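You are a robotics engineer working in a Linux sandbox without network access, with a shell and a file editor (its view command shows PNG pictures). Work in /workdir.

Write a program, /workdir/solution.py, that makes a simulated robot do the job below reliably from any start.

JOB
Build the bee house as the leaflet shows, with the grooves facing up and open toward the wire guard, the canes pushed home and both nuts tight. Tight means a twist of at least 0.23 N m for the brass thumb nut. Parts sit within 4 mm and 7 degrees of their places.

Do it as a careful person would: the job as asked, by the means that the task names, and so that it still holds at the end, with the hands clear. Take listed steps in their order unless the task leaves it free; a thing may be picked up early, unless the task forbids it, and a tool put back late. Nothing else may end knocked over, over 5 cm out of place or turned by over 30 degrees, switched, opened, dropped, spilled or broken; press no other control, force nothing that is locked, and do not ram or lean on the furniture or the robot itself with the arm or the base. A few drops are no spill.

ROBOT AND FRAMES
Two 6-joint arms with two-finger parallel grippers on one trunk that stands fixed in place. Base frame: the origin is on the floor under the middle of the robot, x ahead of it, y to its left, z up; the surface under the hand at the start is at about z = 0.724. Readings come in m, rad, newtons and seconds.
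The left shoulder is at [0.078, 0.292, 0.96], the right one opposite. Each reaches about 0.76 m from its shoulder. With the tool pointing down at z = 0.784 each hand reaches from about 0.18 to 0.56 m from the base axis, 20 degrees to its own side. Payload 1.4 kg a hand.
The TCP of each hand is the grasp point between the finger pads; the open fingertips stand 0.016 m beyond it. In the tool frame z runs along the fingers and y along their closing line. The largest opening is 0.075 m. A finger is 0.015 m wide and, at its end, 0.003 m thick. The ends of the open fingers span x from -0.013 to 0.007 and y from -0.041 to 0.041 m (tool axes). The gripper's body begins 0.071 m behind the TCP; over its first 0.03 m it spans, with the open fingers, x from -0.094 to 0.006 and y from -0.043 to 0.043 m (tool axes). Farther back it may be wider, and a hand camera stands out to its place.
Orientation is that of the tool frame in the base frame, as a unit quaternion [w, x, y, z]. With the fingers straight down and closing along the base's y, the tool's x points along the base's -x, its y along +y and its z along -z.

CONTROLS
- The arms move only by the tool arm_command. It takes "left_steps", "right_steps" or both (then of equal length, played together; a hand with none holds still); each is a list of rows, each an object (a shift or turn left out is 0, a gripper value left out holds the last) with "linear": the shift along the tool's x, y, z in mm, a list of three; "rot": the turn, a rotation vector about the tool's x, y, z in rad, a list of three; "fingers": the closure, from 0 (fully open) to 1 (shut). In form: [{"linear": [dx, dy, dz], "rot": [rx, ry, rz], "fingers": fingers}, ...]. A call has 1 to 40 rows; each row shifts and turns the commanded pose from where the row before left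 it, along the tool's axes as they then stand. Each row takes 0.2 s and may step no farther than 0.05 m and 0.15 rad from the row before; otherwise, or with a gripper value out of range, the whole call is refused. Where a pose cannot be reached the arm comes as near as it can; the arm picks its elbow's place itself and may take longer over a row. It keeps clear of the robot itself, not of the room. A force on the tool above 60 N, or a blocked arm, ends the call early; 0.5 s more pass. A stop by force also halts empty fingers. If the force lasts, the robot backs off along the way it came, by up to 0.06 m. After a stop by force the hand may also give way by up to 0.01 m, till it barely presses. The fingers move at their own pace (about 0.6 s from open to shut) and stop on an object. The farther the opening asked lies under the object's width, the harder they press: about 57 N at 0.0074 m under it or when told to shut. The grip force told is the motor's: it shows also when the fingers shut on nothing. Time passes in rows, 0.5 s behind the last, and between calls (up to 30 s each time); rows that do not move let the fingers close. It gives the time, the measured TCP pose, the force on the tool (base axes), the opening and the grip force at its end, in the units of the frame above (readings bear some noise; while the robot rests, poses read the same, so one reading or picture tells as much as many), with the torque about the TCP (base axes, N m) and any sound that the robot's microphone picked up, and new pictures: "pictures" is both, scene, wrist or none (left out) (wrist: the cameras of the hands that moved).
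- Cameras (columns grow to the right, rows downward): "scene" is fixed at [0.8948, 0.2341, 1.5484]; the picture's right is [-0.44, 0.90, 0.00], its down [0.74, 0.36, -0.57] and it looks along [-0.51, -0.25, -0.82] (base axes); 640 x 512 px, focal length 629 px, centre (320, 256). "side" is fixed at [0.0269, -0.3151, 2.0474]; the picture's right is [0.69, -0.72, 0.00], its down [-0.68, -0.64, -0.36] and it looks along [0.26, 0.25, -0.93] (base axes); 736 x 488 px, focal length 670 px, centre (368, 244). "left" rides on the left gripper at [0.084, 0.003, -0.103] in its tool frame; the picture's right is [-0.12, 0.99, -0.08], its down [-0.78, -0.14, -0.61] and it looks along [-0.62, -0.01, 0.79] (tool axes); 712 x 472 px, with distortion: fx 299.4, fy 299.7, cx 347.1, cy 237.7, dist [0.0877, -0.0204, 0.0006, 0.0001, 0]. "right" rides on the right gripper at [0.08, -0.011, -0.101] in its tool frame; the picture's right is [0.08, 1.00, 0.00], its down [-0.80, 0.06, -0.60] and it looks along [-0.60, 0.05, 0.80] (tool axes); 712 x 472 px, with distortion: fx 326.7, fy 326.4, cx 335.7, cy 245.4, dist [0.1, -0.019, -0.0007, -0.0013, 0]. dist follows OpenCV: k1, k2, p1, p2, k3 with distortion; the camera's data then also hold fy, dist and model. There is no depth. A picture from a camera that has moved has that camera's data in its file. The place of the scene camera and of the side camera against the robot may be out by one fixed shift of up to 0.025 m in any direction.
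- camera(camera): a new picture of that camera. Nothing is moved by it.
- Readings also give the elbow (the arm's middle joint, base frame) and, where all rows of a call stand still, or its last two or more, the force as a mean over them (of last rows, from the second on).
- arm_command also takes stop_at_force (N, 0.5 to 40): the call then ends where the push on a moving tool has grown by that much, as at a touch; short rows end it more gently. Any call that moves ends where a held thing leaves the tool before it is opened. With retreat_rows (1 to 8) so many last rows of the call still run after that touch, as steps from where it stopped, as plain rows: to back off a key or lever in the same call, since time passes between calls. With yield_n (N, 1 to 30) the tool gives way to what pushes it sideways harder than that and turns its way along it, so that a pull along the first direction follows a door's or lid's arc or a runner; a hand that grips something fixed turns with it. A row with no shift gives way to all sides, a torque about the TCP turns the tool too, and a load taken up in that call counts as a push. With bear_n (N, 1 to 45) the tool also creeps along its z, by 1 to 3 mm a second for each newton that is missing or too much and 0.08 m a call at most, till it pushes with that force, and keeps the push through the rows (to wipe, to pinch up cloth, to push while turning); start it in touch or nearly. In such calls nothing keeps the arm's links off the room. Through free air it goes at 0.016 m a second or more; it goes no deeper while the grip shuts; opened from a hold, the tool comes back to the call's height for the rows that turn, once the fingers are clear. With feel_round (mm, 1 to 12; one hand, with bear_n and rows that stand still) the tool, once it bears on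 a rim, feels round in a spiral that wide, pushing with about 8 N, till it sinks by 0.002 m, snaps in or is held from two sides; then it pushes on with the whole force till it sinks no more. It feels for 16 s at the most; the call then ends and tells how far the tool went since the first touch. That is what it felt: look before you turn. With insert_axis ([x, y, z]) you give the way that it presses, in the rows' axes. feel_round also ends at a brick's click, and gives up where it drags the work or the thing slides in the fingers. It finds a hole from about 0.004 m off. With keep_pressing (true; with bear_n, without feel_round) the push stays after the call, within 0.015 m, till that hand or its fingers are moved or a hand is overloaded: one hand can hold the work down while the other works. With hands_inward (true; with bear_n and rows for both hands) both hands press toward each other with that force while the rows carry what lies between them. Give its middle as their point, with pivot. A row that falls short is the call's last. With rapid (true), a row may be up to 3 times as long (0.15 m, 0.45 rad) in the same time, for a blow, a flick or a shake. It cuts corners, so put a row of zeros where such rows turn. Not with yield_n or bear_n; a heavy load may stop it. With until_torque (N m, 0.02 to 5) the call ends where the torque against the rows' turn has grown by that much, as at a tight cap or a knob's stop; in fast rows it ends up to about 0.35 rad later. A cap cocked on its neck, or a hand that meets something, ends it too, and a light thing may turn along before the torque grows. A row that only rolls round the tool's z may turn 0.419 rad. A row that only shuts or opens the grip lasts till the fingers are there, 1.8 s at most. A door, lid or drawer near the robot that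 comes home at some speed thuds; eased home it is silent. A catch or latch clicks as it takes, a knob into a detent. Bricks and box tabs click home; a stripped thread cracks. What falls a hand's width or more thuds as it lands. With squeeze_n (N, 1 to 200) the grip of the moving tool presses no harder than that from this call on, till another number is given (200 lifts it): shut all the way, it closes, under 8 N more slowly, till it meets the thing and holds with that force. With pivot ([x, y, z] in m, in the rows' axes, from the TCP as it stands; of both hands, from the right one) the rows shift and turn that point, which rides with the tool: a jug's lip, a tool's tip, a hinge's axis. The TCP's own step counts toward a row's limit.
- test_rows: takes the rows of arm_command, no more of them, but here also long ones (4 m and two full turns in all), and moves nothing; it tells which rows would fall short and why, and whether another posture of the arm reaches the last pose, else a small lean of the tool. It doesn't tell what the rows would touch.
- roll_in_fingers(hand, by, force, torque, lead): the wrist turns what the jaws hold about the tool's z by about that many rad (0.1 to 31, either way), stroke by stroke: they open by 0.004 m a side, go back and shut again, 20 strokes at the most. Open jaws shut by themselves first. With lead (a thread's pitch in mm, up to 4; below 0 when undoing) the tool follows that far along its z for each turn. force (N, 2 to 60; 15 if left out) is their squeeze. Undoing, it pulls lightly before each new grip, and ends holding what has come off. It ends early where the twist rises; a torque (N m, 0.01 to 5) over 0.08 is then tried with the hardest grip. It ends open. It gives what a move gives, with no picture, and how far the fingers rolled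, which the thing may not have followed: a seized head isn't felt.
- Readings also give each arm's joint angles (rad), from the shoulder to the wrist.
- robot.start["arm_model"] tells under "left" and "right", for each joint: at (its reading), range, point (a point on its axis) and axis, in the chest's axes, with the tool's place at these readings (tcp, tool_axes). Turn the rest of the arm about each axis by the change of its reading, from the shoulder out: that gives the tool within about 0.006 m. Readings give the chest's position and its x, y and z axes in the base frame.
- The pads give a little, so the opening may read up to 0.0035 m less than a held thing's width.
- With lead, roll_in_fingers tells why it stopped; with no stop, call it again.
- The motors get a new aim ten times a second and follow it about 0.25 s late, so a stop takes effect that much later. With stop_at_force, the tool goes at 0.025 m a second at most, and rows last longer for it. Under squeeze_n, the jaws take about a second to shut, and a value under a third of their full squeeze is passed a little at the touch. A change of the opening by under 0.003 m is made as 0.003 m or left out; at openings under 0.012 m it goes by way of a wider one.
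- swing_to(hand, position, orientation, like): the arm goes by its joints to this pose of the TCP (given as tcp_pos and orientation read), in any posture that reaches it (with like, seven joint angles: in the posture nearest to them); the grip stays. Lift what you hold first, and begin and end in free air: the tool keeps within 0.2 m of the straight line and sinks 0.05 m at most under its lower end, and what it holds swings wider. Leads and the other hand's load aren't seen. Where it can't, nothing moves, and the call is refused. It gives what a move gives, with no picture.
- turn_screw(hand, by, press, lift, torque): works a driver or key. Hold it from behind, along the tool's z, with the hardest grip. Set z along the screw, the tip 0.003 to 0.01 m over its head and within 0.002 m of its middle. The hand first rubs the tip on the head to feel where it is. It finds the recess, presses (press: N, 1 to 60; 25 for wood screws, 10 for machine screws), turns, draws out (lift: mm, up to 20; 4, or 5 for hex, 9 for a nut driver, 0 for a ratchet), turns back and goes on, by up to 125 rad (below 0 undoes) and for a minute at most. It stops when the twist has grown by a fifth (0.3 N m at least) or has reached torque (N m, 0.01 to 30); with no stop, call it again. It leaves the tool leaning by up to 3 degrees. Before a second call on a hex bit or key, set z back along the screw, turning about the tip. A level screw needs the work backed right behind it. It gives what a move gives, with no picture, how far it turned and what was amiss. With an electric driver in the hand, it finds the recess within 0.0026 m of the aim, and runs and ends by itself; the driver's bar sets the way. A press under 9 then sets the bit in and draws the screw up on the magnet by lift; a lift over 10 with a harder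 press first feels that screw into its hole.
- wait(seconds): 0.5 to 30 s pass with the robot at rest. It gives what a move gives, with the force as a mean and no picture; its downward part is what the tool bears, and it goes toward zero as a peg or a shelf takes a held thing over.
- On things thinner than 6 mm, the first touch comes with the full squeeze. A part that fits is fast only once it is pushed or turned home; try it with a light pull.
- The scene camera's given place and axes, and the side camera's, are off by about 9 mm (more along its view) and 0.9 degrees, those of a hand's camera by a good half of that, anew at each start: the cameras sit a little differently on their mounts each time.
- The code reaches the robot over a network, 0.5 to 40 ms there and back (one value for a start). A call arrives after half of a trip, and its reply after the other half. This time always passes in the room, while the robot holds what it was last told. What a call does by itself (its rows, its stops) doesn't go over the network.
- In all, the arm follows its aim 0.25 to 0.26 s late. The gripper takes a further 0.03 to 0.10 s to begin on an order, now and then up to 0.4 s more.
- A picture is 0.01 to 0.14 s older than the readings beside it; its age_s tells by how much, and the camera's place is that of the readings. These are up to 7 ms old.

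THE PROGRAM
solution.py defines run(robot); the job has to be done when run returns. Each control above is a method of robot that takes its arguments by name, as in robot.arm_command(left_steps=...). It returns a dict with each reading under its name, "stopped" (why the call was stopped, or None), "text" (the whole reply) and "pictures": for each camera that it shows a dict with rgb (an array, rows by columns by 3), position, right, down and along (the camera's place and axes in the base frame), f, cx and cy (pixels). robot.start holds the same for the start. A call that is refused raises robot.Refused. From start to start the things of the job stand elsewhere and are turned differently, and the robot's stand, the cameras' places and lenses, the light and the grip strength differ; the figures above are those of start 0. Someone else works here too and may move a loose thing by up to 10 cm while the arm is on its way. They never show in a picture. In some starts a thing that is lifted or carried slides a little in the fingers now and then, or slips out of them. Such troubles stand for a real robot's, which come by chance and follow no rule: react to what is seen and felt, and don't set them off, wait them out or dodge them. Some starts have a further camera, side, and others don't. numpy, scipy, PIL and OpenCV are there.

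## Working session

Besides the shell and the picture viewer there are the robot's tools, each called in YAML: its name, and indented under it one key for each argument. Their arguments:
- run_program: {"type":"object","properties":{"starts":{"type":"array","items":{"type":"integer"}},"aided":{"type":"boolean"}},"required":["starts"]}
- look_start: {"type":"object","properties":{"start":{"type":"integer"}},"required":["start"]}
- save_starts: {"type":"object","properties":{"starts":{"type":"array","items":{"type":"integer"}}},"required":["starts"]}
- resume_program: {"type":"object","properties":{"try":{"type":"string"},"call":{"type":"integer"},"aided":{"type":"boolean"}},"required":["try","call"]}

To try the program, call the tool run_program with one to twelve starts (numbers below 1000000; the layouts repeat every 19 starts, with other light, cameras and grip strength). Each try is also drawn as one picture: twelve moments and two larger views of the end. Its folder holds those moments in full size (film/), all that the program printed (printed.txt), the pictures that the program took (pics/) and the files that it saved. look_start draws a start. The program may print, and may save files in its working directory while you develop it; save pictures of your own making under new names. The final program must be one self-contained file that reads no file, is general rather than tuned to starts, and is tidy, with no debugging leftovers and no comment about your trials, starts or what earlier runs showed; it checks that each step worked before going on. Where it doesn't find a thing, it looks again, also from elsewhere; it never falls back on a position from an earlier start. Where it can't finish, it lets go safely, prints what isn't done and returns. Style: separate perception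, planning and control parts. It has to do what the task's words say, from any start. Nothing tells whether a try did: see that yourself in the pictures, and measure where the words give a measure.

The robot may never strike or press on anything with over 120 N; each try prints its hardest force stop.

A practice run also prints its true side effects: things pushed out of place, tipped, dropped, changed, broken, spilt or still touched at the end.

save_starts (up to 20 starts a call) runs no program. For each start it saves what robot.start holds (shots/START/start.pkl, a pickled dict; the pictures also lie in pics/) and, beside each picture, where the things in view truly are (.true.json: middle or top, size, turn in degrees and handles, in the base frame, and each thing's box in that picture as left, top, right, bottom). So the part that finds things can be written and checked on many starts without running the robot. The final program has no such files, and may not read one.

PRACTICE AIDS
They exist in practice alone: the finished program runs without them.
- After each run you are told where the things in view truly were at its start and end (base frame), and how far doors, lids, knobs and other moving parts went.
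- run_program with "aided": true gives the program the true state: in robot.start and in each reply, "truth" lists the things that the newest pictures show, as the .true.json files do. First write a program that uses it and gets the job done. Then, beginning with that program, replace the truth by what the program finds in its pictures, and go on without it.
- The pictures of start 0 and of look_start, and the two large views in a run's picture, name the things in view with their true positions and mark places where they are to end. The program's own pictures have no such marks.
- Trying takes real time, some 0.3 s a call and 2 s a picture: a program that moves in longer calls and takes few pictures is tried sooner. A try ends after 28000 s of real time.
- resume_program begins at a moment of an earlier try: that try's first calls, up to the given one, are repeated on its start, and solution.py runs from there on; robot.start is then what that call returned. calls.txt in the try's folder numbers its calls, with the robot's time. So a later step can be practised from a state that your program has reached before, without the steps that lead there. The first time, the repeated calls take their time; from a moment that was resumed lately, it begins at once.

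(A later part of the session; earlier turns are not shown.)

```bash
cd /workdir && wc -l src/* && cat src/50_planning*
```

```text
   219 src/10_geometry.py
   319 src/20_shapes.py
   294 src/30_perception.py
   138 src/35_calibration.py
   253 src/40_room.py
   556 src/50_planning.py
   109 src/60_hand.py
   477 src/70_job.py
  2365 total


# =============================================================================
# Planning: the leaflet's steps, grasps and free paths
# =============================================================================

OPEN, FORK = 75.0, 24.0
# Where the house should stand (x, y, yaw) so that the hands reach it from the step with this part on.
WORK_PLACES = {CANE: (418.0, -25.0, 0.0), SHORT_WALL: (378.0, -10.0, 0.0)}
WORK_SPREAD = np.array([[10.0, 0, 0], [0, 60, 6], [0, 0, 7]])


class Setback(Exception):
    """A step did not work out; it may be tried again."""


@dataclass(eq=False)
class Goal:
    """A part's seat in the floor's frame and the way out of it.

    Along that way lie the gates, where the part has to find a hole or a rod, the distance from
    which it is clear of the house, and the slack within which it may be let go. Far out, the way
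    may bow to the front or back.
    """

    shape: Shape
    seat: np.ndarray
    way_out: np.ndarray
    gates: tuple
    clear: float
    slack: float
    bow: float = 0.0
    part: Part = None

    def at(self, distance):
        return shift(self.bow * (distance / self.clear) ** 3) @ shift(*np.multiply.outer(self.way_out, distance)) @ self.seat

    @property
    def gap(self):
        """How far the worse end of the part is out of its seat."""
        return (transform(self.part.local - self.seat, self.shape.bounds * X) @ self.way_out).max()


def leaflet_steps():
    """The steps of the leaflet; the goals within one step may be reached in any order."""
    def layer(shape, y, level):
        height = DECK + 16 * level
        return Goal(shape, pose(0, y, height), Z, (ROD_TOP - height, DOWEL_TOP - height), ROD_TOP - height + 16, 18)

    def cane(y):
        return Goal(CANE, pose(BORE_DEPTH - 100, y, STACK_TOP - BORE_Z), -X, (BORE_DEPTH,), BORE_DEPTH + 16, 62)

    def wall(shape, x, y, yaw):
        return Goal(shape, pose(x, y, DECK - SLOT_DEPTH, yaw), Z, (SLOT_DEPTH,), 104, 7, 9 * np.sign(x))

    def on_rods(shape, x, y, height, slack):
        return Goal(shape, pose(x, y, height), Z, (ROD_TOP - height,), ROD_TOP - height + 16, slack)

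    return [*([layer(PALE_TRAY, ROD_Y, level), layer(DARK_TRAY, -ROD_Y, level)] for level in range(3)),
            [layer(BLOCK, y, 3) for y in (ROD_Y, -ROD_Y)],
            [cane(y + offset) for y in (-ROD_Y, ROD_Y) for offset in (-BORE_Y, BORE_Y)],
            [wall(SHORT_WALL, 0, y, 0) for y in (0, SIDE_SLOT, -SIDE_SLOT)],
            [wall(LONG_WALL, BACK_SLOT, 0, 90), wall(GUARD, FRONT_SLOT, 0, 90)],
            [on_rods(ROOF, 0, 0, WALL_TOP, 4)],
            [on_rods(NUT, ROD_X, y, THREAD_TOP, 0) for y in (ROD_Y, -ROD_Y)]]


def entry(goal, gate, forward, attempt):
    """Poses, one for each row, that take a part through a gate; `forward` points from the wrist to the part.

    The part sways from side to side, and it starts short of its place, because it slides away from
    the wrist when it is held up. A wall goes corner first, slides to the slot's end and is levelled.
    """
    search = 0.8 * max(attempt - 1, 0) ** 0.6 * np.array([np.cos(2.4 * attempt), np.sin(2.4 * attempt)])
    count = np.arange(39 if goal.shape in (CANE, *WALLS) else 14 if attempt else 5)
    sway = np.sin(count * np.pi / 2)

    def phases(*values):
        return np.interp(count / count[-1], (0, 0.53, 0.68, 0.92, 1), values)

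    if goal.shape is CANE:
        return (shift(0, phases(1, 1, 0.7, 0.2, 0) * (search[0] + 2.5 * sway), phases(1, 0.7, 0.2, 0, 0) * (search[1] + 2.5))
                @ goal.at(gate - phases(-3, 6, 9, 13, 14)))
    if goal.shape in WALLS:
        end = np.sign(forward[0]) * goal.shape.bounds[1, 0]
        corner = pose(end + np.sign(end) * phases(-12, -12, 7, 5, 0), phases(1, 1, 0.3, 0.5, 0) * (search[0] + 5 * sway),
                      tilt=phases(1, 1, 1, 0, 0) * -380 / end)
        return goal.at(gate - phases(-3, 8, 7, 7, 7)) @ corner @ shift(-end)
    aside = 0.6 * np.r_[search, 0] + np.outer(min(attempt, 1) * phases(1, 1, 1, 0.3, 0) * sway, np.cross(2.5 * Z, forward))
    return goal.at(gate - phases(-2, 2, 3.5, 6, 7)) @ pose(*(aside - 0.4 * forward).T)


class Grasps:
    """Tool poses in a part's frame, each with a cost; the part's width there, and how wide to open for it."""

    def __init__(self, width, opening, places, yaws=(0, 180), tilts=(-30, -15, 0, 10, 20, 30, 40, 50)):
        self.width, self.opening = width, opening
        rows = [(*place, yaw, tilt) for place in places for yaw in yaws for tilt in tilts]
        x, y, lowest, cost, yaw, self.tilts = np.array(rows, float).T
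        turn = pose(yaw=yaw, tilt=self.tilts) @ DOWN
        pad = rotate(turn, [0, 0, 9])
        tip = rotate(turn, [[-8, 0, 16], [5.5, 0, 16]])[..., 2].min(-1)
        self.tools = shift(x - pad[:, 0], y - pad[:, 1], lowest - tip) @ turn
        self.costs = cost + (np.abs(self.tilts - 10) / 35) ** 3

    def holds(self, width):
        return -4.5 < width - self.width < 2.5


def places_along(xs, lowest, unbalance):
    return [(x, 0, lowest, (x / unbalance) ** 2) for x in sorted({side * x for x in xs for side in (-1, 1)})]


GRASPS = {
    PALE_TRAY: Grasps(45, 58, places_along((0, 18, 36), 3.5, 25)),
    DARK_TRAY: Grasps(45, 58, places_along((0, 18, 36), 3.5, 25)),
    BLOCK: Grasps(45, 58, places_along((0, 18, 36), 6, 25)),
    CANE: Grasps(12, 26, [(x, 0, -5.5, 3 * (abs(x) < 20)) for x in (-42, -10, 10, 42)]),
    SHORT_WALL: Grasps(8, 22, places_along((0, 18, 36), 78, 22)),
    LONG_WALL: Grasps(8, 22, places_along((0, 20, 40), 81, 22)),
    GUARD: Grasps(8, 22, places_along((0, 20, 40), 78, 22)),
    ROOF: Grasps(17.2, 36, [(x - 5, 0, 14.5, (x / 18) ** 2) for x in (-30, -15, 0, 15, 30)]),
    NUT: Grasps(23.6, 40, [(0, 0, 13.5, 0)], range(0, 360, 10), (-42, -35, -25, -12, 0, 20, 40, 50, 56)),
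    FLOOR: Grasps(45, 53, [(x, y, z, z / 12 - 5) for x in (-36, 36) for y in (-ROD_Y, ROD_Y) for z in (60, 76)]),
}


def grasps_on(shape, face):
    """The grasps of a shape that rests so; those of a fallen one slant enough for a quarter turn."""
    if not face:
        return GRASPS[shape]
    rest = shape.rests[0 if face in ENDS else face]
    low, high = max(np.sort(transform(rest, shape.boxes), 1), key=lambda box: box[1, 2])
    places = places_along([max(high[0] - 14, 0)], high[2] - 12.5, 99)
    grasps = Grasps(high[1] - low[1], GRASPS[shape].opening, places, tilts=(-55, -50, -45, -30, -15, 0, 20, 35, 40, 45))
    grasps.tools = inverse(rest) @ grasps.tools
    return grasps


def swivel(grasps, skew):
    """The turn, in a part's frame, about the upright through the finger pads of each grasp."""
    pads = transform(grasps, 9 * Z)
    return shift(*pads.T) @ pose(yaw=skew) @ shift(*-pads.T)


def opening_for(shape, skew):
    return GRASPS[shape].opening + 0.6 * abs(skew)


def alike_turns(shape):
    """The turns about its z that leave a shape as it was."""
    return pose(yaw=np.arange(0, 360, 360 / shape.symmetry if shape.symmetry else 30))


def placed(frames, solids):
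    return transform(frames, solids.reshape(-1, 3)).reshape(frames.shape[:-2] + solids.shape)


def gaps(moving, fixed, most=16.0):
    """For each set of moving solids its least distance from the fixed ones, by separating axes."""
    result = np.full(len(moving), most)
    fixed_low, fixed_high = fixed.min(1) - most, fixed.max(1) + most
    normals, sides = face_planes(fixed)[..., :3], fixed[:, [1, 2, 4]] - fixed[:, :1]
    for start in range(0, len(moving), 300):
        some = moving[start:start + 300]
        near = ((some.min(2)[:, :, None] < fixed_high) & (some.max(2)[:, :, None] > fixed_low)).all(-1)
        number, solid, other = np.nonzero(near)
        own = some[number, solid]
        ridges = own[:, [1, 3, 5, 7, 2, 4]] - own[:, [0, 2, 4, 6, 0, 0]]
        crossed = np.cross(ridges[:, :, None], sides[other, None]).reshape(-1, 18, 3)
        axes = np.concatenate([face_planes(own)[..., :3], normals[other], unit(crossed + 1e-4 * Z)], 1)
        mine, theirs = own @ axes.mT, fixed[other] @ axes.mT
        apart = np.maximum(mine.min(1) - theirs.max(1), theirs.min(1) - mine.max(1)).max(1)
        np.minimum.at(result, start + number, apart)
    return result


def arm_solids(arm, joints, tools, width, load=NO_SOLIDS):
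    """The solids of an arm from its elbow on, with a load that is given in the tool frame."""
    links, camera = arm.links(joints), transform(arm.mount(), CAMERA_SOLID)
    return np.concatenate([placed(tools, np.concatenate([gripper_solids(width), WRIST_SOLIDS, [camera], load]))]
                          + [placed(links[link], solids) for link, solids in LINK_SOLIDS.items()], -3)


def blindness(arm, tools):
    """For each tool pose a cost that rises as the chest hides the fingers' surroundings from the camera."""
    eye, spot = (transform(tools, point) - CHEST_SOLID[7] for point in (arm.mount()[:3, 3], 20 * X + 16 * Z))
    above = (eye[..., 0] < 0) & (np.abs(eye[..., 1] + CHEST_SOLID[7, 1]) < CHEST_SOLID[7, 1])
    return above * np.maximum(np.cross(unit(spot - eye), unit(eye * [1, 0, 1]))[..., 1], 0) * 40


def risks(arm, tools, width, obstacles, load=NO_SOLIDS):
    """For each tool pose a cost that rises near joint limits and obstacles, and is infinite beyond them."""
    flat = tools.reshape(-1, 4, 4)
    result = np.full(len(flat), np.inf)
    near = np.flatnonzero(arm.margin(arm.nominal_joints(flat)) > -0.08)
    joints = arm.joints(flat[near])
    margin = arm.margin(joints)
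    near, joints, margin = near[margin > 0], joints[margin > 0], margin[margin > 0]
    gap = gaps(arm_solids(arm, joints, flat[near], width, load), obstacles)
    result[near] = np.where(gap > -1.5, 6 * np.exp(-margin / 0.1) + 12 * np.exp(-gap.clip(-2) / 2.2), np.inf)
    return result.reshape(tools.shape[:-2]) + blindness(arm, tools)


class Router:
    """Finds free ways, as joint angles, for one hand with its load."""

    LEVERS = np.array([2, 2, 2, 1, 1, 0.7])

    def __init__(self, planner, hand, width):
        self.planner, self.hand, self.arm, self.width = planner, hand, hand.arm, width
        self.obstacles = planner.obstacles(hand.held)

    def room_along(self, joints):
        solids = arm_solids(self.arm, joints, self.arm.tool(joints), self.width, self.hand.load)
        gap, margin = np.minimum(gaps(solids, self.obstacles), self.planner.berth(self.hand, solids)), self.arm.margin(joints)
        return np.where(margin < min(margin[0], 0) - 0.06, -99, gap)

    def length(self, joints):
        return np.abs(np.diff(joints, axis=0) * self.LEVERS).max(1).sum()

    def straight_exits(self, end, point, wanted):
        """Ways from a tool pose upward and toward a point."""
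        inward = unit((point - end[:3, 3]) * [1, 1, 0])
        for rise, back in itertools.product((0, 35, 70, 115, 170), (0, 50, 120)):
            for corner in (min(rise, 35) * Z, min(back, 50) * inward, rise * Z + min(back, 20) * inward):
                middle, last = shift(*corner) @ end, shift(*back * inward + rise * Z) @ end
                joints = self.arm.joints(np.concatenate([straight(end, middle), straight(middle, last, 20)]))
                gap = self.room_along(joints)
                if gap[-1] > wanted + 2 and gap.min() >= min(gap[0] - 1.5, wanted):
                    yield joints
                    break

    def winding_exits(self, end, aim):
        """Ways from a tool pose that wind between the obstacles toward a posture."""
        joints = self.arm.joints(end)[None]
        while len(joints) < 60 and self.length([joints[-1], aim]) > 0.4:
            steps = joints[-1] + np.r_[np.zeros((1, 6)), 0.07 * unit(self.planner.chance.normal(size=(60, 6))) / self.LEVERS]
            gap = self.room_along(steps)
            best = np.argmin(norm((aim - steps) * self.LEVERS) + 2 * np.exp(-gap / 3) + (gap < min(gap[0], 3)))
            joints = np.r_[joints, [steps[best]]]
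            if len(joints) % 7 == 0 and gap[best] > 5:
                yield joints

    def joined(self, firsts, lasts, wanted):
        """The shortest free way out along one exit, across, and in along another."""
        ways = []
        for first, last in itertools.product(firsts, lasts):
            between = np.linspace(first[-1], last[-1], int(self.length([first[-1], last[-1]]) / 0.07) + 2)
            ways.append((between, np.concatenate([first, between, last[::-1]])))
        for between, way in sorted(ways, key=lambda pair: self.length(pair[1])):
            gap = self.room_along(between)
            if gap.min() >= min(2 * wanted - 1, gap[0] - 0.5, gap[-1] - 0.5) > 0:
                return way
        return None

    def way(self, *ends):
        """A way from one tool pose to another, if need be through some pose in the open; None if there is none."""
        front = self.arm.base + (240, 60 * self.arm.sign, 0)
        for wanted in (8, 4):
            if (way := self.joined(*(self.straight_exits(end, front, wanted) for end in ends), wanted)) is not None:
                return way
        for x, y, z, yaw in self.planner.chance.uniform((200, 50, 880, -80), (400, 330, 1030, 80), (8, 4)):
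            via = pose(x, -self.arm.sign * y, z, yaw) @ DOWN
            aim = self.arm.joints(via)
            out, back = (self.joined([*self.straight_exits(end, via[:3, 3], 3), *self.winding_exits(end, aim)], [aim[None]], 3)
                         for end in ends)
            if out is not None and back is not None:
                return np.r_[out, back[::-1]]
        return None


class Planner:
    """Chooses hands, grasps, resting places, viewpoints and paths from what is known of the room."""

    REGRASP, ARM_BERTH = 7.0, 28.0

    def __init__(self, room, hands):
        self.room, self.hands = room, hands
        self.chance, self.setbacks = np.random.default_rng(0), 0
        self.ground = ConvexHull(np.concatenate([part.edges["point"][:, :2] for part in room.parts])).equations
        self.homes = {hand: self.home(hand) for hand in hands}

    def home(self, hand):
        """A pose at which a hand is clear of the room and out of the other hand's way."""
        x, y, z, tilt = np.array(list(itertools.product((170, 230, 290), (200, 270, 340), (990, 1060), (-30, -15, 0)))).T
        tools = pose(x, -hand.arm.sign * y, z, tilt=tilt) @ DOWN
        gap = gaps(arm_solids(hand.arm, hand.arm.joints(tools), tools, OPEN), self.obstacles(), 40.0)
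        return tools[np.argmin(risks(hand.arm, tools, OPEN, self.obstacles()) + (x - y) / 60 - gap / 5)]

    def obstacles(self, *left_out):
        table = corners((100, -900, 600), (1200, 900, self.room.table - 5))
        return np.concatenate([solids_of(self.room.parts, *left_out), self.room.clutter, SHOULDER_SOLIDS, [CHEST_SOLID, table]])

    def inland(self, points):
        """How far points lie within the ground on which the parts were found, which is surely table."""
< truncated lines 307-345 >
...w) for y in RACK_SLOTS for yaw in (0, 180)
                         if (np.abs(taken - y) > 10).all()])

    def stopovers(self, part, goal):
        """Resting places for a change of grasp, the cost of each grasp there, and the cost from there to the goal."""
        grasps, spots = GRASPS[part.shape], self.free_spots(part)
        there = self.takings(part, spots, grasps.tools).swapaxes(0, 1)
        final = np.array([self.fitting(hand, part, goal, grasps.tools).min(0) for hand in self.hands])
        onward = (there + final + grasps.costs).min((1, 2)) + self.REGRASP
        by_another = (there + onward[:, None, None]).min(0, initial=np.inf)
        return spots, there, np.minimum(onward, (there + by_another + grasps.costs).min((1, 2)) + self.REGRASP)

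    def righting(self, part):
        """The next move of a fallen part on its way onto an end and from there upright: (hand, grasp, spot)."""
        spots, onward = self.free_spots(part), np.zeros(1)
        for faces in [ENDS] + [[part.face]] * (part.face not in ENDS):
            tools, targets, spots = grasps_on(part.shape, faces[0]).tools, spots, self.free_spots(part, faces)
            turned, moved = self.takings(part, targets, tools) + onward[:, None], self.takings(part, spots, tools)
            onward = (moved + turned.min(1, keepdims=True, initial=np.inf)).min((0, 2)) + self.REGRASP
        frames, there = part.pose @ alike_turns(part.shape), np.concatenate([turned, moved + onward[:, None]], 1)
        costs = self.takings(part, frames, tools)[:, :, None] + there[:, None]
        if costs.min(initial=np.inf) == np.inf:
            raise Setback(f"the {part.shape.name} cannot be set upright")
        side, turn, spot, number = np.unravel_index(costs.argmin(), costs.shape)
        trace("righting", part.shape.name, part.face, costs.min(), spot < len(targets))
        part.pose = frames[turn]
        return self.hands[side], tools[number], np.concatenate([targets, spots])[spot]

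    def choose(self, goals):
        """The cheapest next move toward one of the goals: (cost, goal, part, hand, grasp); setbacks vary the choice."""
        options = []
        for goal in goals:
            grasps = GRASPS[goal.shape]
            for part in self.room.loose(goal.shape):
                first = self.takings(part, part.pose, grasps.tools)
                first += self.setbacks * self.chance.random(first.shape)
                final = np.array([self.fitting(hand, part, goal, grasps.tools).min(0) for hand in self.hands])
                options.append([first + grasps.costs + final, first + grasps.costs, goal, part])
        if not options:
            raise Setback(f"a {goals[0].shape.name} is missing")
        for option in sorted(options, key=lambda option: option[1].min()):
            direct, first, goal, part = option
            if min(other[0].min() for other in options) > first.min() + self.REGRASP + 3:
                _, there, onward = self.stopovers(part, goal)
                option[0] = np.minimum(direct, first + (there + onward[:, None, None]).min(0, initial=np.inf))
        costs, _, goal, part = min(options, key=lambda option: option[0].min())
        side, number = np.unravel_index(costs.argmin(), costs.shape)
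        return costs.min(), goal, part, self.hands[side], GRASPS[part.shape].tools[number]

    def destination(self, hand, goals):
        """The goal that suits the part in a hand best, and where to put it down first for a new grasp or a closer look."""
        part, grasp = hand.held, inverse(hand.held.local)[None]
        doubt = 50 * (part.shape is BLOCK and part.direction_proof < 6 - self.setbacks / 2)
        options = [(self.fitting(hand, part, goal, grasp).min() + doubt + 4 * self.setbacks * self.chance.random(), goal, None)
                   for goal in goals if goal.shape is part.shape]
        for _, goal, _ in list(options):
            if min(option[0] for option in options) > self.REGRASP:
                spots, _, onward = self.stopovers(part, goal)
                costs = self.taking(hand, part, spots, grasp)[:, 0] + np.minimum(onward, 100)
                options += [(cost, goal, spot) for cost, spot in zip(costs, spots)]
        cost, goal, spot = min(options, key=lambda option: option[0])
        if cost == np.inf:
            raise Setback(f"the {part.shape.name} can neither be fitted nor put down")
        return goal, spot

    def resting_place(self, hand):
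        spots = self.free_slots() if hand.held.shape in WALLS else self.free_spots(hand.held)
        costs = self.taking(hand, hand.held, spots, inverse(hand.held.local)[None])
        if costs.min(initial=np.inf) == np.inf:
            raise Setback(f"there is no room to put the {hand.held.shape.name} down")
        return spots[costs.argmin()]

    def release_distance(self, hand, goal):
        """How near to its seat a hand can bring its part and still open."""
        floor, = self.room.all(FLOOR)
        distances = np.arange(goal.slack + 1.0)
        tools = floor.pose @ goal.at(distances) @ inverse(hand.held.local)
        solids = arm_solids(hand.arm, hand.arm.joints(tools), tools, GRASPS[goal.shape].width + 7)
        return distances[gaps(solids, self.obstacles(hand.held)) > 2].min(initial=goal.slack)

    def skewed_grasp(self, part):
        """The best grasp askew, which turns a flat part as the fingers shut: (cost, hand, grasp, skew)."""
        grasps, options = GRASPS[part.shape], []
        for skew in (-28, -21, -14, 14, 21, 28):
            turns = swivel(grasps.tools, skew)
            gap = gaps(placed(part.pose @ turns, part.shape.solids), self.obstacles(part)[:-1])
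            costs = self.takings(part, part.pose, turns @ grasps.tools, skew) + grasps.costs + 6 * np.exp(-gap / 3)
            side, number = np.unravel_index(costs.argmin(), costs.shape)
            options.append((costs.min() + abs(skew) / 14, self.hands[side], turns[number] @ grasps.tools[number], skew))
        return min(options, key=lambda option: option[0])

    def shove(self, part):
        """How to push a flat part to where it is easier to take: (cost, hand, tool pose behind it, its run-up, shift)."""
        grasps, obstacles, options = GRASPS[part.shape], self.obstacles(part), []
        yaw, tilt, back = np.array(list(itertools.product((0, 180), range(-30, 51, 10), (15, 22, 30)))).T
        distances = np.arange(0, 200, 15)
        for side, slant in itertools.product(range(4), (-12, 0, 12)):
            frame, depth = part.pose @ pose(*part.shape.bounds.mean(0)[:2], yaw=90 * side), np.ptp(part.shape.bounds[:, side % 2]) / 2
            heading = rotate(frame @ pose(yaw=slant), X)
            moves = shift(*np.outer(heading, distances))
            tools = frame @ pose(-depth - back, -(depth + back) * np.radians(slant), 5 + np.abs(tilt) / 9, yaw, tilt) @ DOWN @ shift(z=-16)
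            gap, inland = gaps(placed(moves, part.solids), obstacles[:-1]), self.inland(transform(moves, part.middle))
            moves = moves[np.logical_and.accumulate((gap > min(gap[0] - 1, 6)) & (inland > min(inland[0] - 1, 30)))]
            there = (self.takings(part, moves @ part.pose, grasps.tools) + grasps.costs).min((0, 2))
            for hand in self.hands:
                first = risks(hand.arm, shift(z=np.array([[0], [40]])) @ tools, FORK, self.obstacles()).max(0)
                along = np.maximum.accumulate(np.maximum(risks(hand.arm, moves[:, None] @ tools, FORK, obstacles), first))
                costs = along + (np.abs(tilt) + back) / 40 + (there + distances[:len(moves)] / 60)[:, None]
                last, number = np.unravel_index(costs.argmin(), costs.shape)
                run_up = gaps(placed(tools[[number]], gripper_solids(FORK)), part.solids, 40.0)[0]
                options.append((costs.min(), hand, inverse(part.pose) @ tools[number], shift(*run_up * heading), moves[last]))
        return min(options, key=lambda option: option[0])

    def push(self, part, goal):
        """A hand that can push a part home, and the pose of its shut fingers in the part's frame."""
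        low, high = part.shape.bounds
        if part.shape is CANE:
            lean, yaw, tilt = np.array(list(itertools.product((15, 25), (-90, 90), (0, 20, 40)))).T
            tools, costs = pose(low[0] - 1, 0, -4, tilt=lean) @ pose(yaw=yaw, tilt=tilt), lean / 10
        else:
            x, yaw, tilt = np.array(list(itertools.product((0, -38, 38), range(0, 360, 30), (0, 15, 30)))).T
            tools, costs = pose(x, 0, high[2] + tilt / 15, yaw, tilt), np.abs(x) / 15 + tilt / 20
        tools = tools @ DOWN @ shift(z=-16)
        frames = self.room.all(FLOOR)[0].pose @ goal.at(np.array([0, goal.slack + 10]))[:, None]
        risk = np.array([risks(hand.arm, frames @ tools, 0, self.obstacles(part)).max(0) for hand in self.hands])
        side, number = np.unravel_index((risk + costs).argmin(), risk.shape)
        if risk[side, number] == np.inf:
            raise Setback(f"the {part.shape.name} cannot be pushed home")
        return self.hands[side], tools[number]

    def floor_path(self, place):
        """Poses along which the floor can slide past the other things to near a work place, and where they end."""
        floor, = self.room.all(FLOOR)
        start = coordinates(floor.pose)[[0, 1, 3]]
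        misses = self.chance.normal(size=(500, 3)) * self.chance.random((500, 1)) * 1.5
        ends = place + misses @ WORK_SPREAD
        vias = start + self.chance.uniform((-220, -70, -25), (0, 70, 25), (500, 3)) * self.chance.random((500, 1)) ** 0.3
        vias[:100] = start
        turned = np.where(self.chance.random((500, 1)) < 0.5, vias, np.c_[vias[:, :2], ends[:, 2]])
        legs = [np.linspace(a, b, 12, axis=1) for a, b in itertools.pairwise([start + 0 * vias, vias, turned, ends])]
        ways = np.concatenate(legs, 1)
        frames = pose(ways[..., 0], ways[..., 1], floor.pose[2, 3], ways[..., 2])
        others = self.obstacles(*self.room.family(floor))[:-1]
        outline = corners(FLOOR.bounds[0], (*FLOOR.bounds[1, :2], DECK))[None]
        gap = gaps(placed(frames.reshape(-1, 4, 4), outline), others).reshape(ways.shape[:2])
        costs = (np.exp(-gap / 4).mean(1) * 10 + np.exp(-gap.min(1) / 3) * 3 + np.maximum(55 - self.inland(ways).min(1), 0) / 3
                 + norm(misses) ** 2 + norm(np.diff(ways, axis=1)).sum(1) / 80)
        trace("floor path", costs.min(), ways[costs.argmin(), [0, 11, 23, 35]], gap[costs.argmin()].min())
        return frames[costs.argmin()], ends[costs.argmin()]

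    def clearing(self, part):
        """A move (hand, grasp, spot) for a part that the house would hem in at its work place; None if none helps."""
        grasps, clutter = GRASPS[part.shape], self.room.clutter
        now = self.takings(part, part.pose, grasps.tools)
        house = transform(shift(*WORK_PLACES[SHORT_WALL][:2], self.room.table), corners((-95, -125, 0), (125, 125, 140)))
        self.room.clutter = np.concatenate([clutter, [house]])
        spots = np.r_[[part.pose], self.free_spots(part)]
        costs = now[:, None] + self.takings(part, spots, grasps.tools) + self.REGRASP * (np.arange(len(spots)) > 0)[:, None]
        self.room.clutter = clutter
        side, spot, number = np.unravel_index(costs.argmin(), costs.shape)
        trace("clearing", spot, costs.min())
        return (self.hands[side], grasps.tools[number], spots[spot]) if spot else None

    def stroke(self, frames):
        """The hand and the grasp that can take the floor farthest along some poses, and how many of them."""
        floor, = self.room.all(FLOOR)
        grasps = GRASPS[FLOOR]
        risk = np.array([risks(hand.arm, floor.pose @ grasps.tools, grasps.opening, self.obstacles())
                         for hand in self.hands])
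        others = self.obstacles(*self.room.family(floor))
        along = np.array([risks(hand.arm, frames[:, None] @ grasps.tools, grasps.opening, others) for hand in self.hands])
        costs = np.maximum.accumulate(along, 1) + (risk + grasps.costs)[:, None] - 0.6 * np.arange(len(frames))[:, None]
        side, last, number = np.unravel_index(costs.argmin(), costs.shape)
        if not np.isfinite(costs.min()):
            raise Setback("the house is out of reach")
        return self.hands[side], grasps.tools[number], last + 1

    def sweep(self, nut):
        """The hand that can turn a nut farthest in one stroke, and its poses relative to the nut's foot."""
        tools = pose(yaw=np.arange(192, -193, -8)) @ shift(z=28) @ DOWN
        strokes = []
        for hand in self.hands:
            risk = risks(hand.arm, shift(*nut.pose[:3, 3]) @ tools, GRASPS[NUT].opening,
                         self.obstacles(*self.room.family(nut.parent)))
            strokes += [(hand, tools[run]) for run in ndimage.find_objects(ndimage.label(risk < 4.5)[0])]
        hand, tools = max(strokes, key=lambda stroke: len(stroke[1]), default=(None, []))
        if len(tools) < 4:
            raise Setback("no hand has room to turn the nut")
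        return hand, tools

    def route(self, hand, tool, width):
        return Router(self, hand, max(width, hand.width)).way(hand.arm.tool(hand.joints), tool)

    def other(self, hand):
        return self.hands[1 - self.hands.index(hand)]

    def berth(self, hand, solids):
        """How much farther than the robot demands some solids of a hand are from the other arm."""
        return gaps(solids, self.other(hand).solids, self.ARM_BERTH + 45) - self.ARM_BERTH

    def viewpoints(self, hand, point, parts, height):
        """Tool poses above some height from which a hand's camera sees these parts round a point, the best first."""
        other, camera = self.other(hand), hand.arm.mount()
        yaw, tilt, reach = np.array(list(itertools.product(range(-140, 141, 20), (-30, -15, 0, 15, 30, 45),
                                                           (170, 230, 300, 400))), float).T
        turn = pose(yaw=yaw, tilt=tilt) @ DOWN
        tools = shift(*point) @ turn @ shift(*-transform(camera, np.outer(reach, unit(Z - 0.3 * Y))).T)
        joints = hand.arm.joints(tools)
        free = (hand.arm.margin(joints) > 0.12) & (tools[:, 2, 3] > self.room.table + height)
        free &= self.inland(tools[:, :3, 3]) > -70
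        solids = arm_solids(hand.arm, joints[free], tools[free], OPEN, hand.load)
        free[free] = ((np.minimum(gaps(solids, self.obstacles(hand.held), 30.0), self.berth(hand, solids)) >= 30)
                      & (self.berth(hand, solids + 70 * Z) > 5))
        view = copy.copy(hand.view)
        view.other_arm = face_planes(other.solids)
        hiders = [face_planes(solids_of(self.room.parts, part)) for part in parts]

        def worth(tool):
            view.pose = tool @ camera
            return np.prod([view_worth(part, view, planes) + 1 for part, planes in zip(parts, hiders)])

        return sorted(tools[free], key=worth, reverse=True)
```

```bash
cd /workdir && cat tmp/sk2.py; cat dev/lib.py; cat dev/e12.py; cat dry; cat mk
```

```text
__name__='x'
exec(open('tmp/sk.py').read())
for s,b,p,r in cases(map(int,sys.argv[1:])):
    t=time.time();a=b.planner.skewed_grasp(p);c=b.planner.shove(p)
    print(s,p.shape.name,round(r,0),'skew',round(a[0],1),a[3],'shove',round(c[0],1),coordinates(p.pose@c[2]@DOWN).round(),c[3][:2,3].round(),c[4][:2,3].round(),round(time.time()-t),flush=True)
import glob,os,sys,pickle,json,time
for _f in sorted(glob.glob('/workdir/src/*.py')): exec(compile(open(_f).read(),_f,'exec'))
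import tools
VERBOSE=False
def trace(*a):
    if VERBOSE: print(*a)
np.set_printoptions(precision=2,suppress=True,linewidth=200)
def overlay(view,parts,others=None,scale=2,crop=True,match=False):
    im=cv2.resize(view.rgb[...,::-1],None,fx=scale,fy=scale,interpolation=cv2.INTER_CUBIC);allp=[]
    for p in parts:
        so=np.concatenate([np.zeros((0,8,3))]+[o.solids for o in (others if others is not None else parts) if o is not p])
        e=visible_edges(p,view,so)
        if not len(e): continue
        uv=(view.project(e['point'])+.5)*scale-.5;allp.append(uv)
        px,off,tr,sh=match_edges(e,view,1.5)
        for u,o,t in zip(uv,off,tr): cv2.circle(im,tuple(int(round(a*8)) for a in u),9,(255,0,0) if abs(o)<1 and t>.4 else (0,0,255),-1,cv2.LINE_AA,3)
    if crop and allp:
        a=np.concatenate(allp);lo=np.maximum(a.min(0)-40,0).astype(int);hi=(a.max(0)+40).astype(int);im=im[lo[1]:hi[1],lo[0]:hi[0]]
    return im[::-1,::-1].copy()
def pack(ims,width=1900,out='tmp/a.png'):
    rows=[[]];w=0
    for i in ims:
        if w+i.shape[1]>width and rows[-1]: rows.append([]);w=0
        rows[-1].append(i);w+=i.shape[1]+4
    M=np.zeros((sum(max(i.shape[0] for i in r)+4 for r in rows),max(sum(i.shape[1]+4 for i in r) for r in rows),3),np.uint8);y=0
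    for r in rows:
        x=0
        for i in r: M[y:y+i.shape[0],x:x+i.shape[1]]=i;x+=i.shape[1]+4
        y+=max(i.shape[0] for i in r)+4
    cv2.imwrite(out,M)
def truth(s):
    things={}
    for f in glob.glob(f'/workdir/shots/{s}/pics/*.true.json'):
        for t in json.load(open(f))['things']: things[(t['name'],tuple(t['centre']))]=t
    return list(things.values())
class FakeRobot:
    def __init__(s,start): s.start=start
def load_views(run,n=99):
    L=tools.rec(run);R=FakeRobot(L[0][2]);H={s:Hand(R,s) for s in ('left','right')};V=[]
    for name,kw,r in L[:n+1]:
        for s,h in H.items():
            if s+'_tcp_pos' in r: h.read(r)
            if s in (r.get('pictures') or {}): V.append(View(r['pictures'][s],h.arm,h.joints,h.width))
    return H,V
def srun(s): return ('013' if s<10 else '014')+f'_start{s}'
def survey_data(s,redo=False):
    H,V=load_views(srun(s));f=f'/workdir/tmp/cal{s}.pkl'
    if redo or not os.path.exists(f):
        C=Calibration(V);good=np.bincount(C.point_of,C.misfit<1)>=3
        pickle.dump(([(h.arm.errors,h.arm.bracket) for h in H.values()],[v.pose for v in V],C.table,C.points[good],np.bincount(C.view_of,C.misfit<1).astype(int),C.state),open(f,'wb'))
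    E,P,table,pts,cnt,state=pickle.load(open(f,'rb'))
    for h,e in zip(H.values(),E): h.arm.errors,h.arm.bracket=e
    for v,p in zip(V,P): v.pose=p
    return H,V,table,pts,cnt,state
def ortho(V,height,low=(100,-620),high=(800,560),cell=1.5):
    g=np.mgrid[high[0]:low[0]:-cell,high[1]:low[1]:-cell];P=np.dstack([*g,np.full(g.shape[1:],height)])
    tot=np.zeros(P.shape);W=np.zeros(P.shape[:2])
    for v in V:
        px=v.project(P);si=v.eye-P;w=(si[...,2]/dot(si,si)*300)**8*v.inside(px)*(sample(v.clear,px)>0)
        tot+=w[...,None]*sample(v.rgb,px);W+=w
    im=(tot/(W[...,None]+1e-12)).astype(np.uint8)[...,::-1].copy()
    return im,(lambda p:np.stack([(high[1]-np.asarray(p)[...,1])/cell,(high[0]-np.asarray(p)[...,0])/cell],-1))
def drawpart(im,to,p,txt='',col=(255,0,0)):
    b=p.shape.bounds;c=transform(p.pose,[[b[0,0],b[0,1],0],[b[1,0],b[0,1],0],[b[1,0]+10,0,0],[b[1,0],b[1,1],0],[b[0,0],b[1,1],0]])
    cv2.polylines(im,[(to(c)*8).astype(np.int32)],True,col,1,cv2.LINE_AA,3)
    if txt: cv2.putText(im,txt,tuple((to(p.pose[:3,3])-[16,0]).astype(int)),0,0.45,(0,0,0),3);cv2.putText(im,txt,tuple((to(p.pose[:3,3])-[16,0]).astype(int)),0,0.45,(255,255,255),1)
SHAPES={v.name:v for v in list(globals().values()) if isinstance(v,Shape)}
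def load_room(s):
    H,V=load_views(srun(s));E,P,table,parts,clutter=pickle.load(open(f'/workdir/tmp/room{s}.pkl','rb'))
    for h,e in zip(H.values(),E): h.arm.errors,h.arm.bracket=e
    for v,p in zip(V,P): v.pose=p
    R=Room.__new__(Room);R.table=table;R.parts=[Part(SHAPES[n],p) for n,p in parts];R.clutter=clutter;R.sightings={}
    return H,V,R
def drawroom(V,R,cell=2.0,txt=''):
    im,to=ortho(V,R.table+12,(120,-680),(860,580),cell)
    for p in R.parts: drawpart(im,to,p)
    for c in R.clutter: cv2.rectangle(im,tuple(to(c[0]).astype(int)),tuple(to(c[7]).astype(int)),(0,0,255),1)
    cv2.putText(im,str(txt),(5,25),0,0.9,(0,255,255),2)
    return im
def load_state(run,n=None):
    d=sorted(glob.glob(f'/workdir/runs/{run}*'))[-1]
    f=f'{d}/state{n}.pkl' if n is not None else max(glob.glob(d+'/state*.pkl'),key=lambda p:int(p.split('state')[1][:-4]))
    class U(pickle.Unpickler):
        def persistent_load(s,k): return SHAPES[k[1]] if k[0]=='shape' else None if k[0]=='robot' else np.broadcast_to(np.uint8(0),k[1]) if k[0]=='zeros' else globals()[k[1]]
    return U(open(f,'rb')).load()
def moves(run):
    """(side, aim joints, reached joints, last two aim steps, reply)"""
    L=tools.rec(run,False);out=[]
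    def T(r,s): return rigid(Rotation.from_quat(r[s+'_orientation'],scalar_first=True).as_matrix(),1000*np.array(r[s+'_tcp_pos']))
    for s in ('left','right'):
        K=Kinematics(s);aim=T(L[0][2],s);st=np.zeros(6)
        for i,(n,kw,r) in enumerate(L):
            if s+'_steps' not in kw: continue
            for row in kw[s+'_steps']:
                q0=K.nominal_joints(aim);aim=aim@twist(np.r_[row.get('linear',[0,0,0]),row.get('rot',[0,0,0])].astype(float));st=np.clip(st+(K.nominal_joints(aim)-q0)/.006,-1,1)
            if r['stopped']: aim=T(r,s);continue
            out.append((s,i,K.nominal_joints(aim),K.nominal_joints(T(r,s)),st,(T(r,s)-aim)[:3,3],r))
    return out
def view_at(run,n,b):
    d=os.path.basename(sorted(glob.glob(f'/workdir/runs/{run}*'))[-1]);L=tools.rec(d,False);P=L[n][2]['pictures'];side=[k for k in P if k in('left','right')][0];p=P[side];p['rgb']=cv2.imread(p['file'])[...,::-1].copy()
    h=b.hands[side=='right'];h.read([r for _,_,r in L[:n+1] if side+'_tcp_pos' in r][-1])
    return View(p,h.arm,h.joints,h.width)
def rectify(v,frame,xs,ys,res=0.2):
    g=np.mgrid[xs[1]:xs[0]:-res,ys[1]:ys[0]:-res];P=transform(frame,np.dstack([*g,0*g[0]]).reshape(-1,3)).reshape(*g.shape[1:],3)
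    im=cv2.remap(v.rgb[...,::-1].copy(),v.project(P).astype(np.float32),None,cv2.INTER_CUBIC)
    for x in range(int(np.ceil(xs[0]/10))*10,xs[1],10): r=int((xs[1]-x)/res);cv2.line(im,(0,r),(8,r),(0,0,255));cv2.putText(im,str(x),(10,r+4),0,.4,(0,0,255));im[r,::6]=(0,0,255)
    for y in range(int(np.ceil(ys[0]/10))*10,ys[1],10): r=int((ys[1]-y)/res);cv2.putText(im,str(y),(r-8,14),0,.4,(0,0,255));im[::6,min(r,im.shape[1]-1)]=(0,0,255)
    return im
def loadb(f):
    class U(pickle.Unpickler):
        def persistent_load(s,k): return SHAPES[k[1]] if k[0]=='shape' else None if k[0]=='robot' else np.broadcast_to(np.uint8(0),k[1]) if k[0]=='zeros' else globals()[k[1]]
    b=U(open(f,'rb')).load();b.room.__dict__.setdefault('astray',set())
    for p in b.room.parts: p.__dict__.setdefault('failed_grasps',[])
    for h in b.hands: h.__dict__.setdefault('held_width',h.width)
    return b
def why(b,hand,tool,width,*left):
    ob=np.concatenate([b.planner.obstacles(hand.held,*left),b.planner.other(hand).solids]);q=hand.arm.joints(tool);S=arm_solids(hand.arm,q,tool,width,hand.load)
    g=np.array([gaps(S[:,None],x[None]) for x in ob]);i,j=np.unravel_index(g.argmin(),g.shape)
    return f'gap {g.min():.1f} own {j} vs {ob[i].mean(0).round()} margin {hand.arm.margin(q):.2f} q {q}'
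def main(robot):
    b=resumed(robot,('052_start85',66));goals=[g for g in b.steps if g][0]
    try:
        b.take_next(goals)
    except Setback as e: trace('SETBACK',e)
#!/bin/bash
cd /workdir; export OMP_NUM_THREADS=1 OPENBLAS_NUM_THREADS=1
echo "$@" | tr ' ' '\n' | xargs -P2 -n1 ./py dev/dry.py > tmp/dry.txt 2>&1; sort -n tmp/dry.txt | uniq | cut -c1-260 | tail -40
#!/bin/bash
cd /workdir; if [ -z "$1" ]; then cat src/*.py | grep -v -E '^\s*(trace|trace_look|save)\(' > solution.py; else (cat src/*.py | sed 's/^def run(robot)/def main(robot)/'; cat dev/rec.py dev/$1.py) > solution.py; fi; python3 -m py_compile solution.py && wc -l solution.py
```

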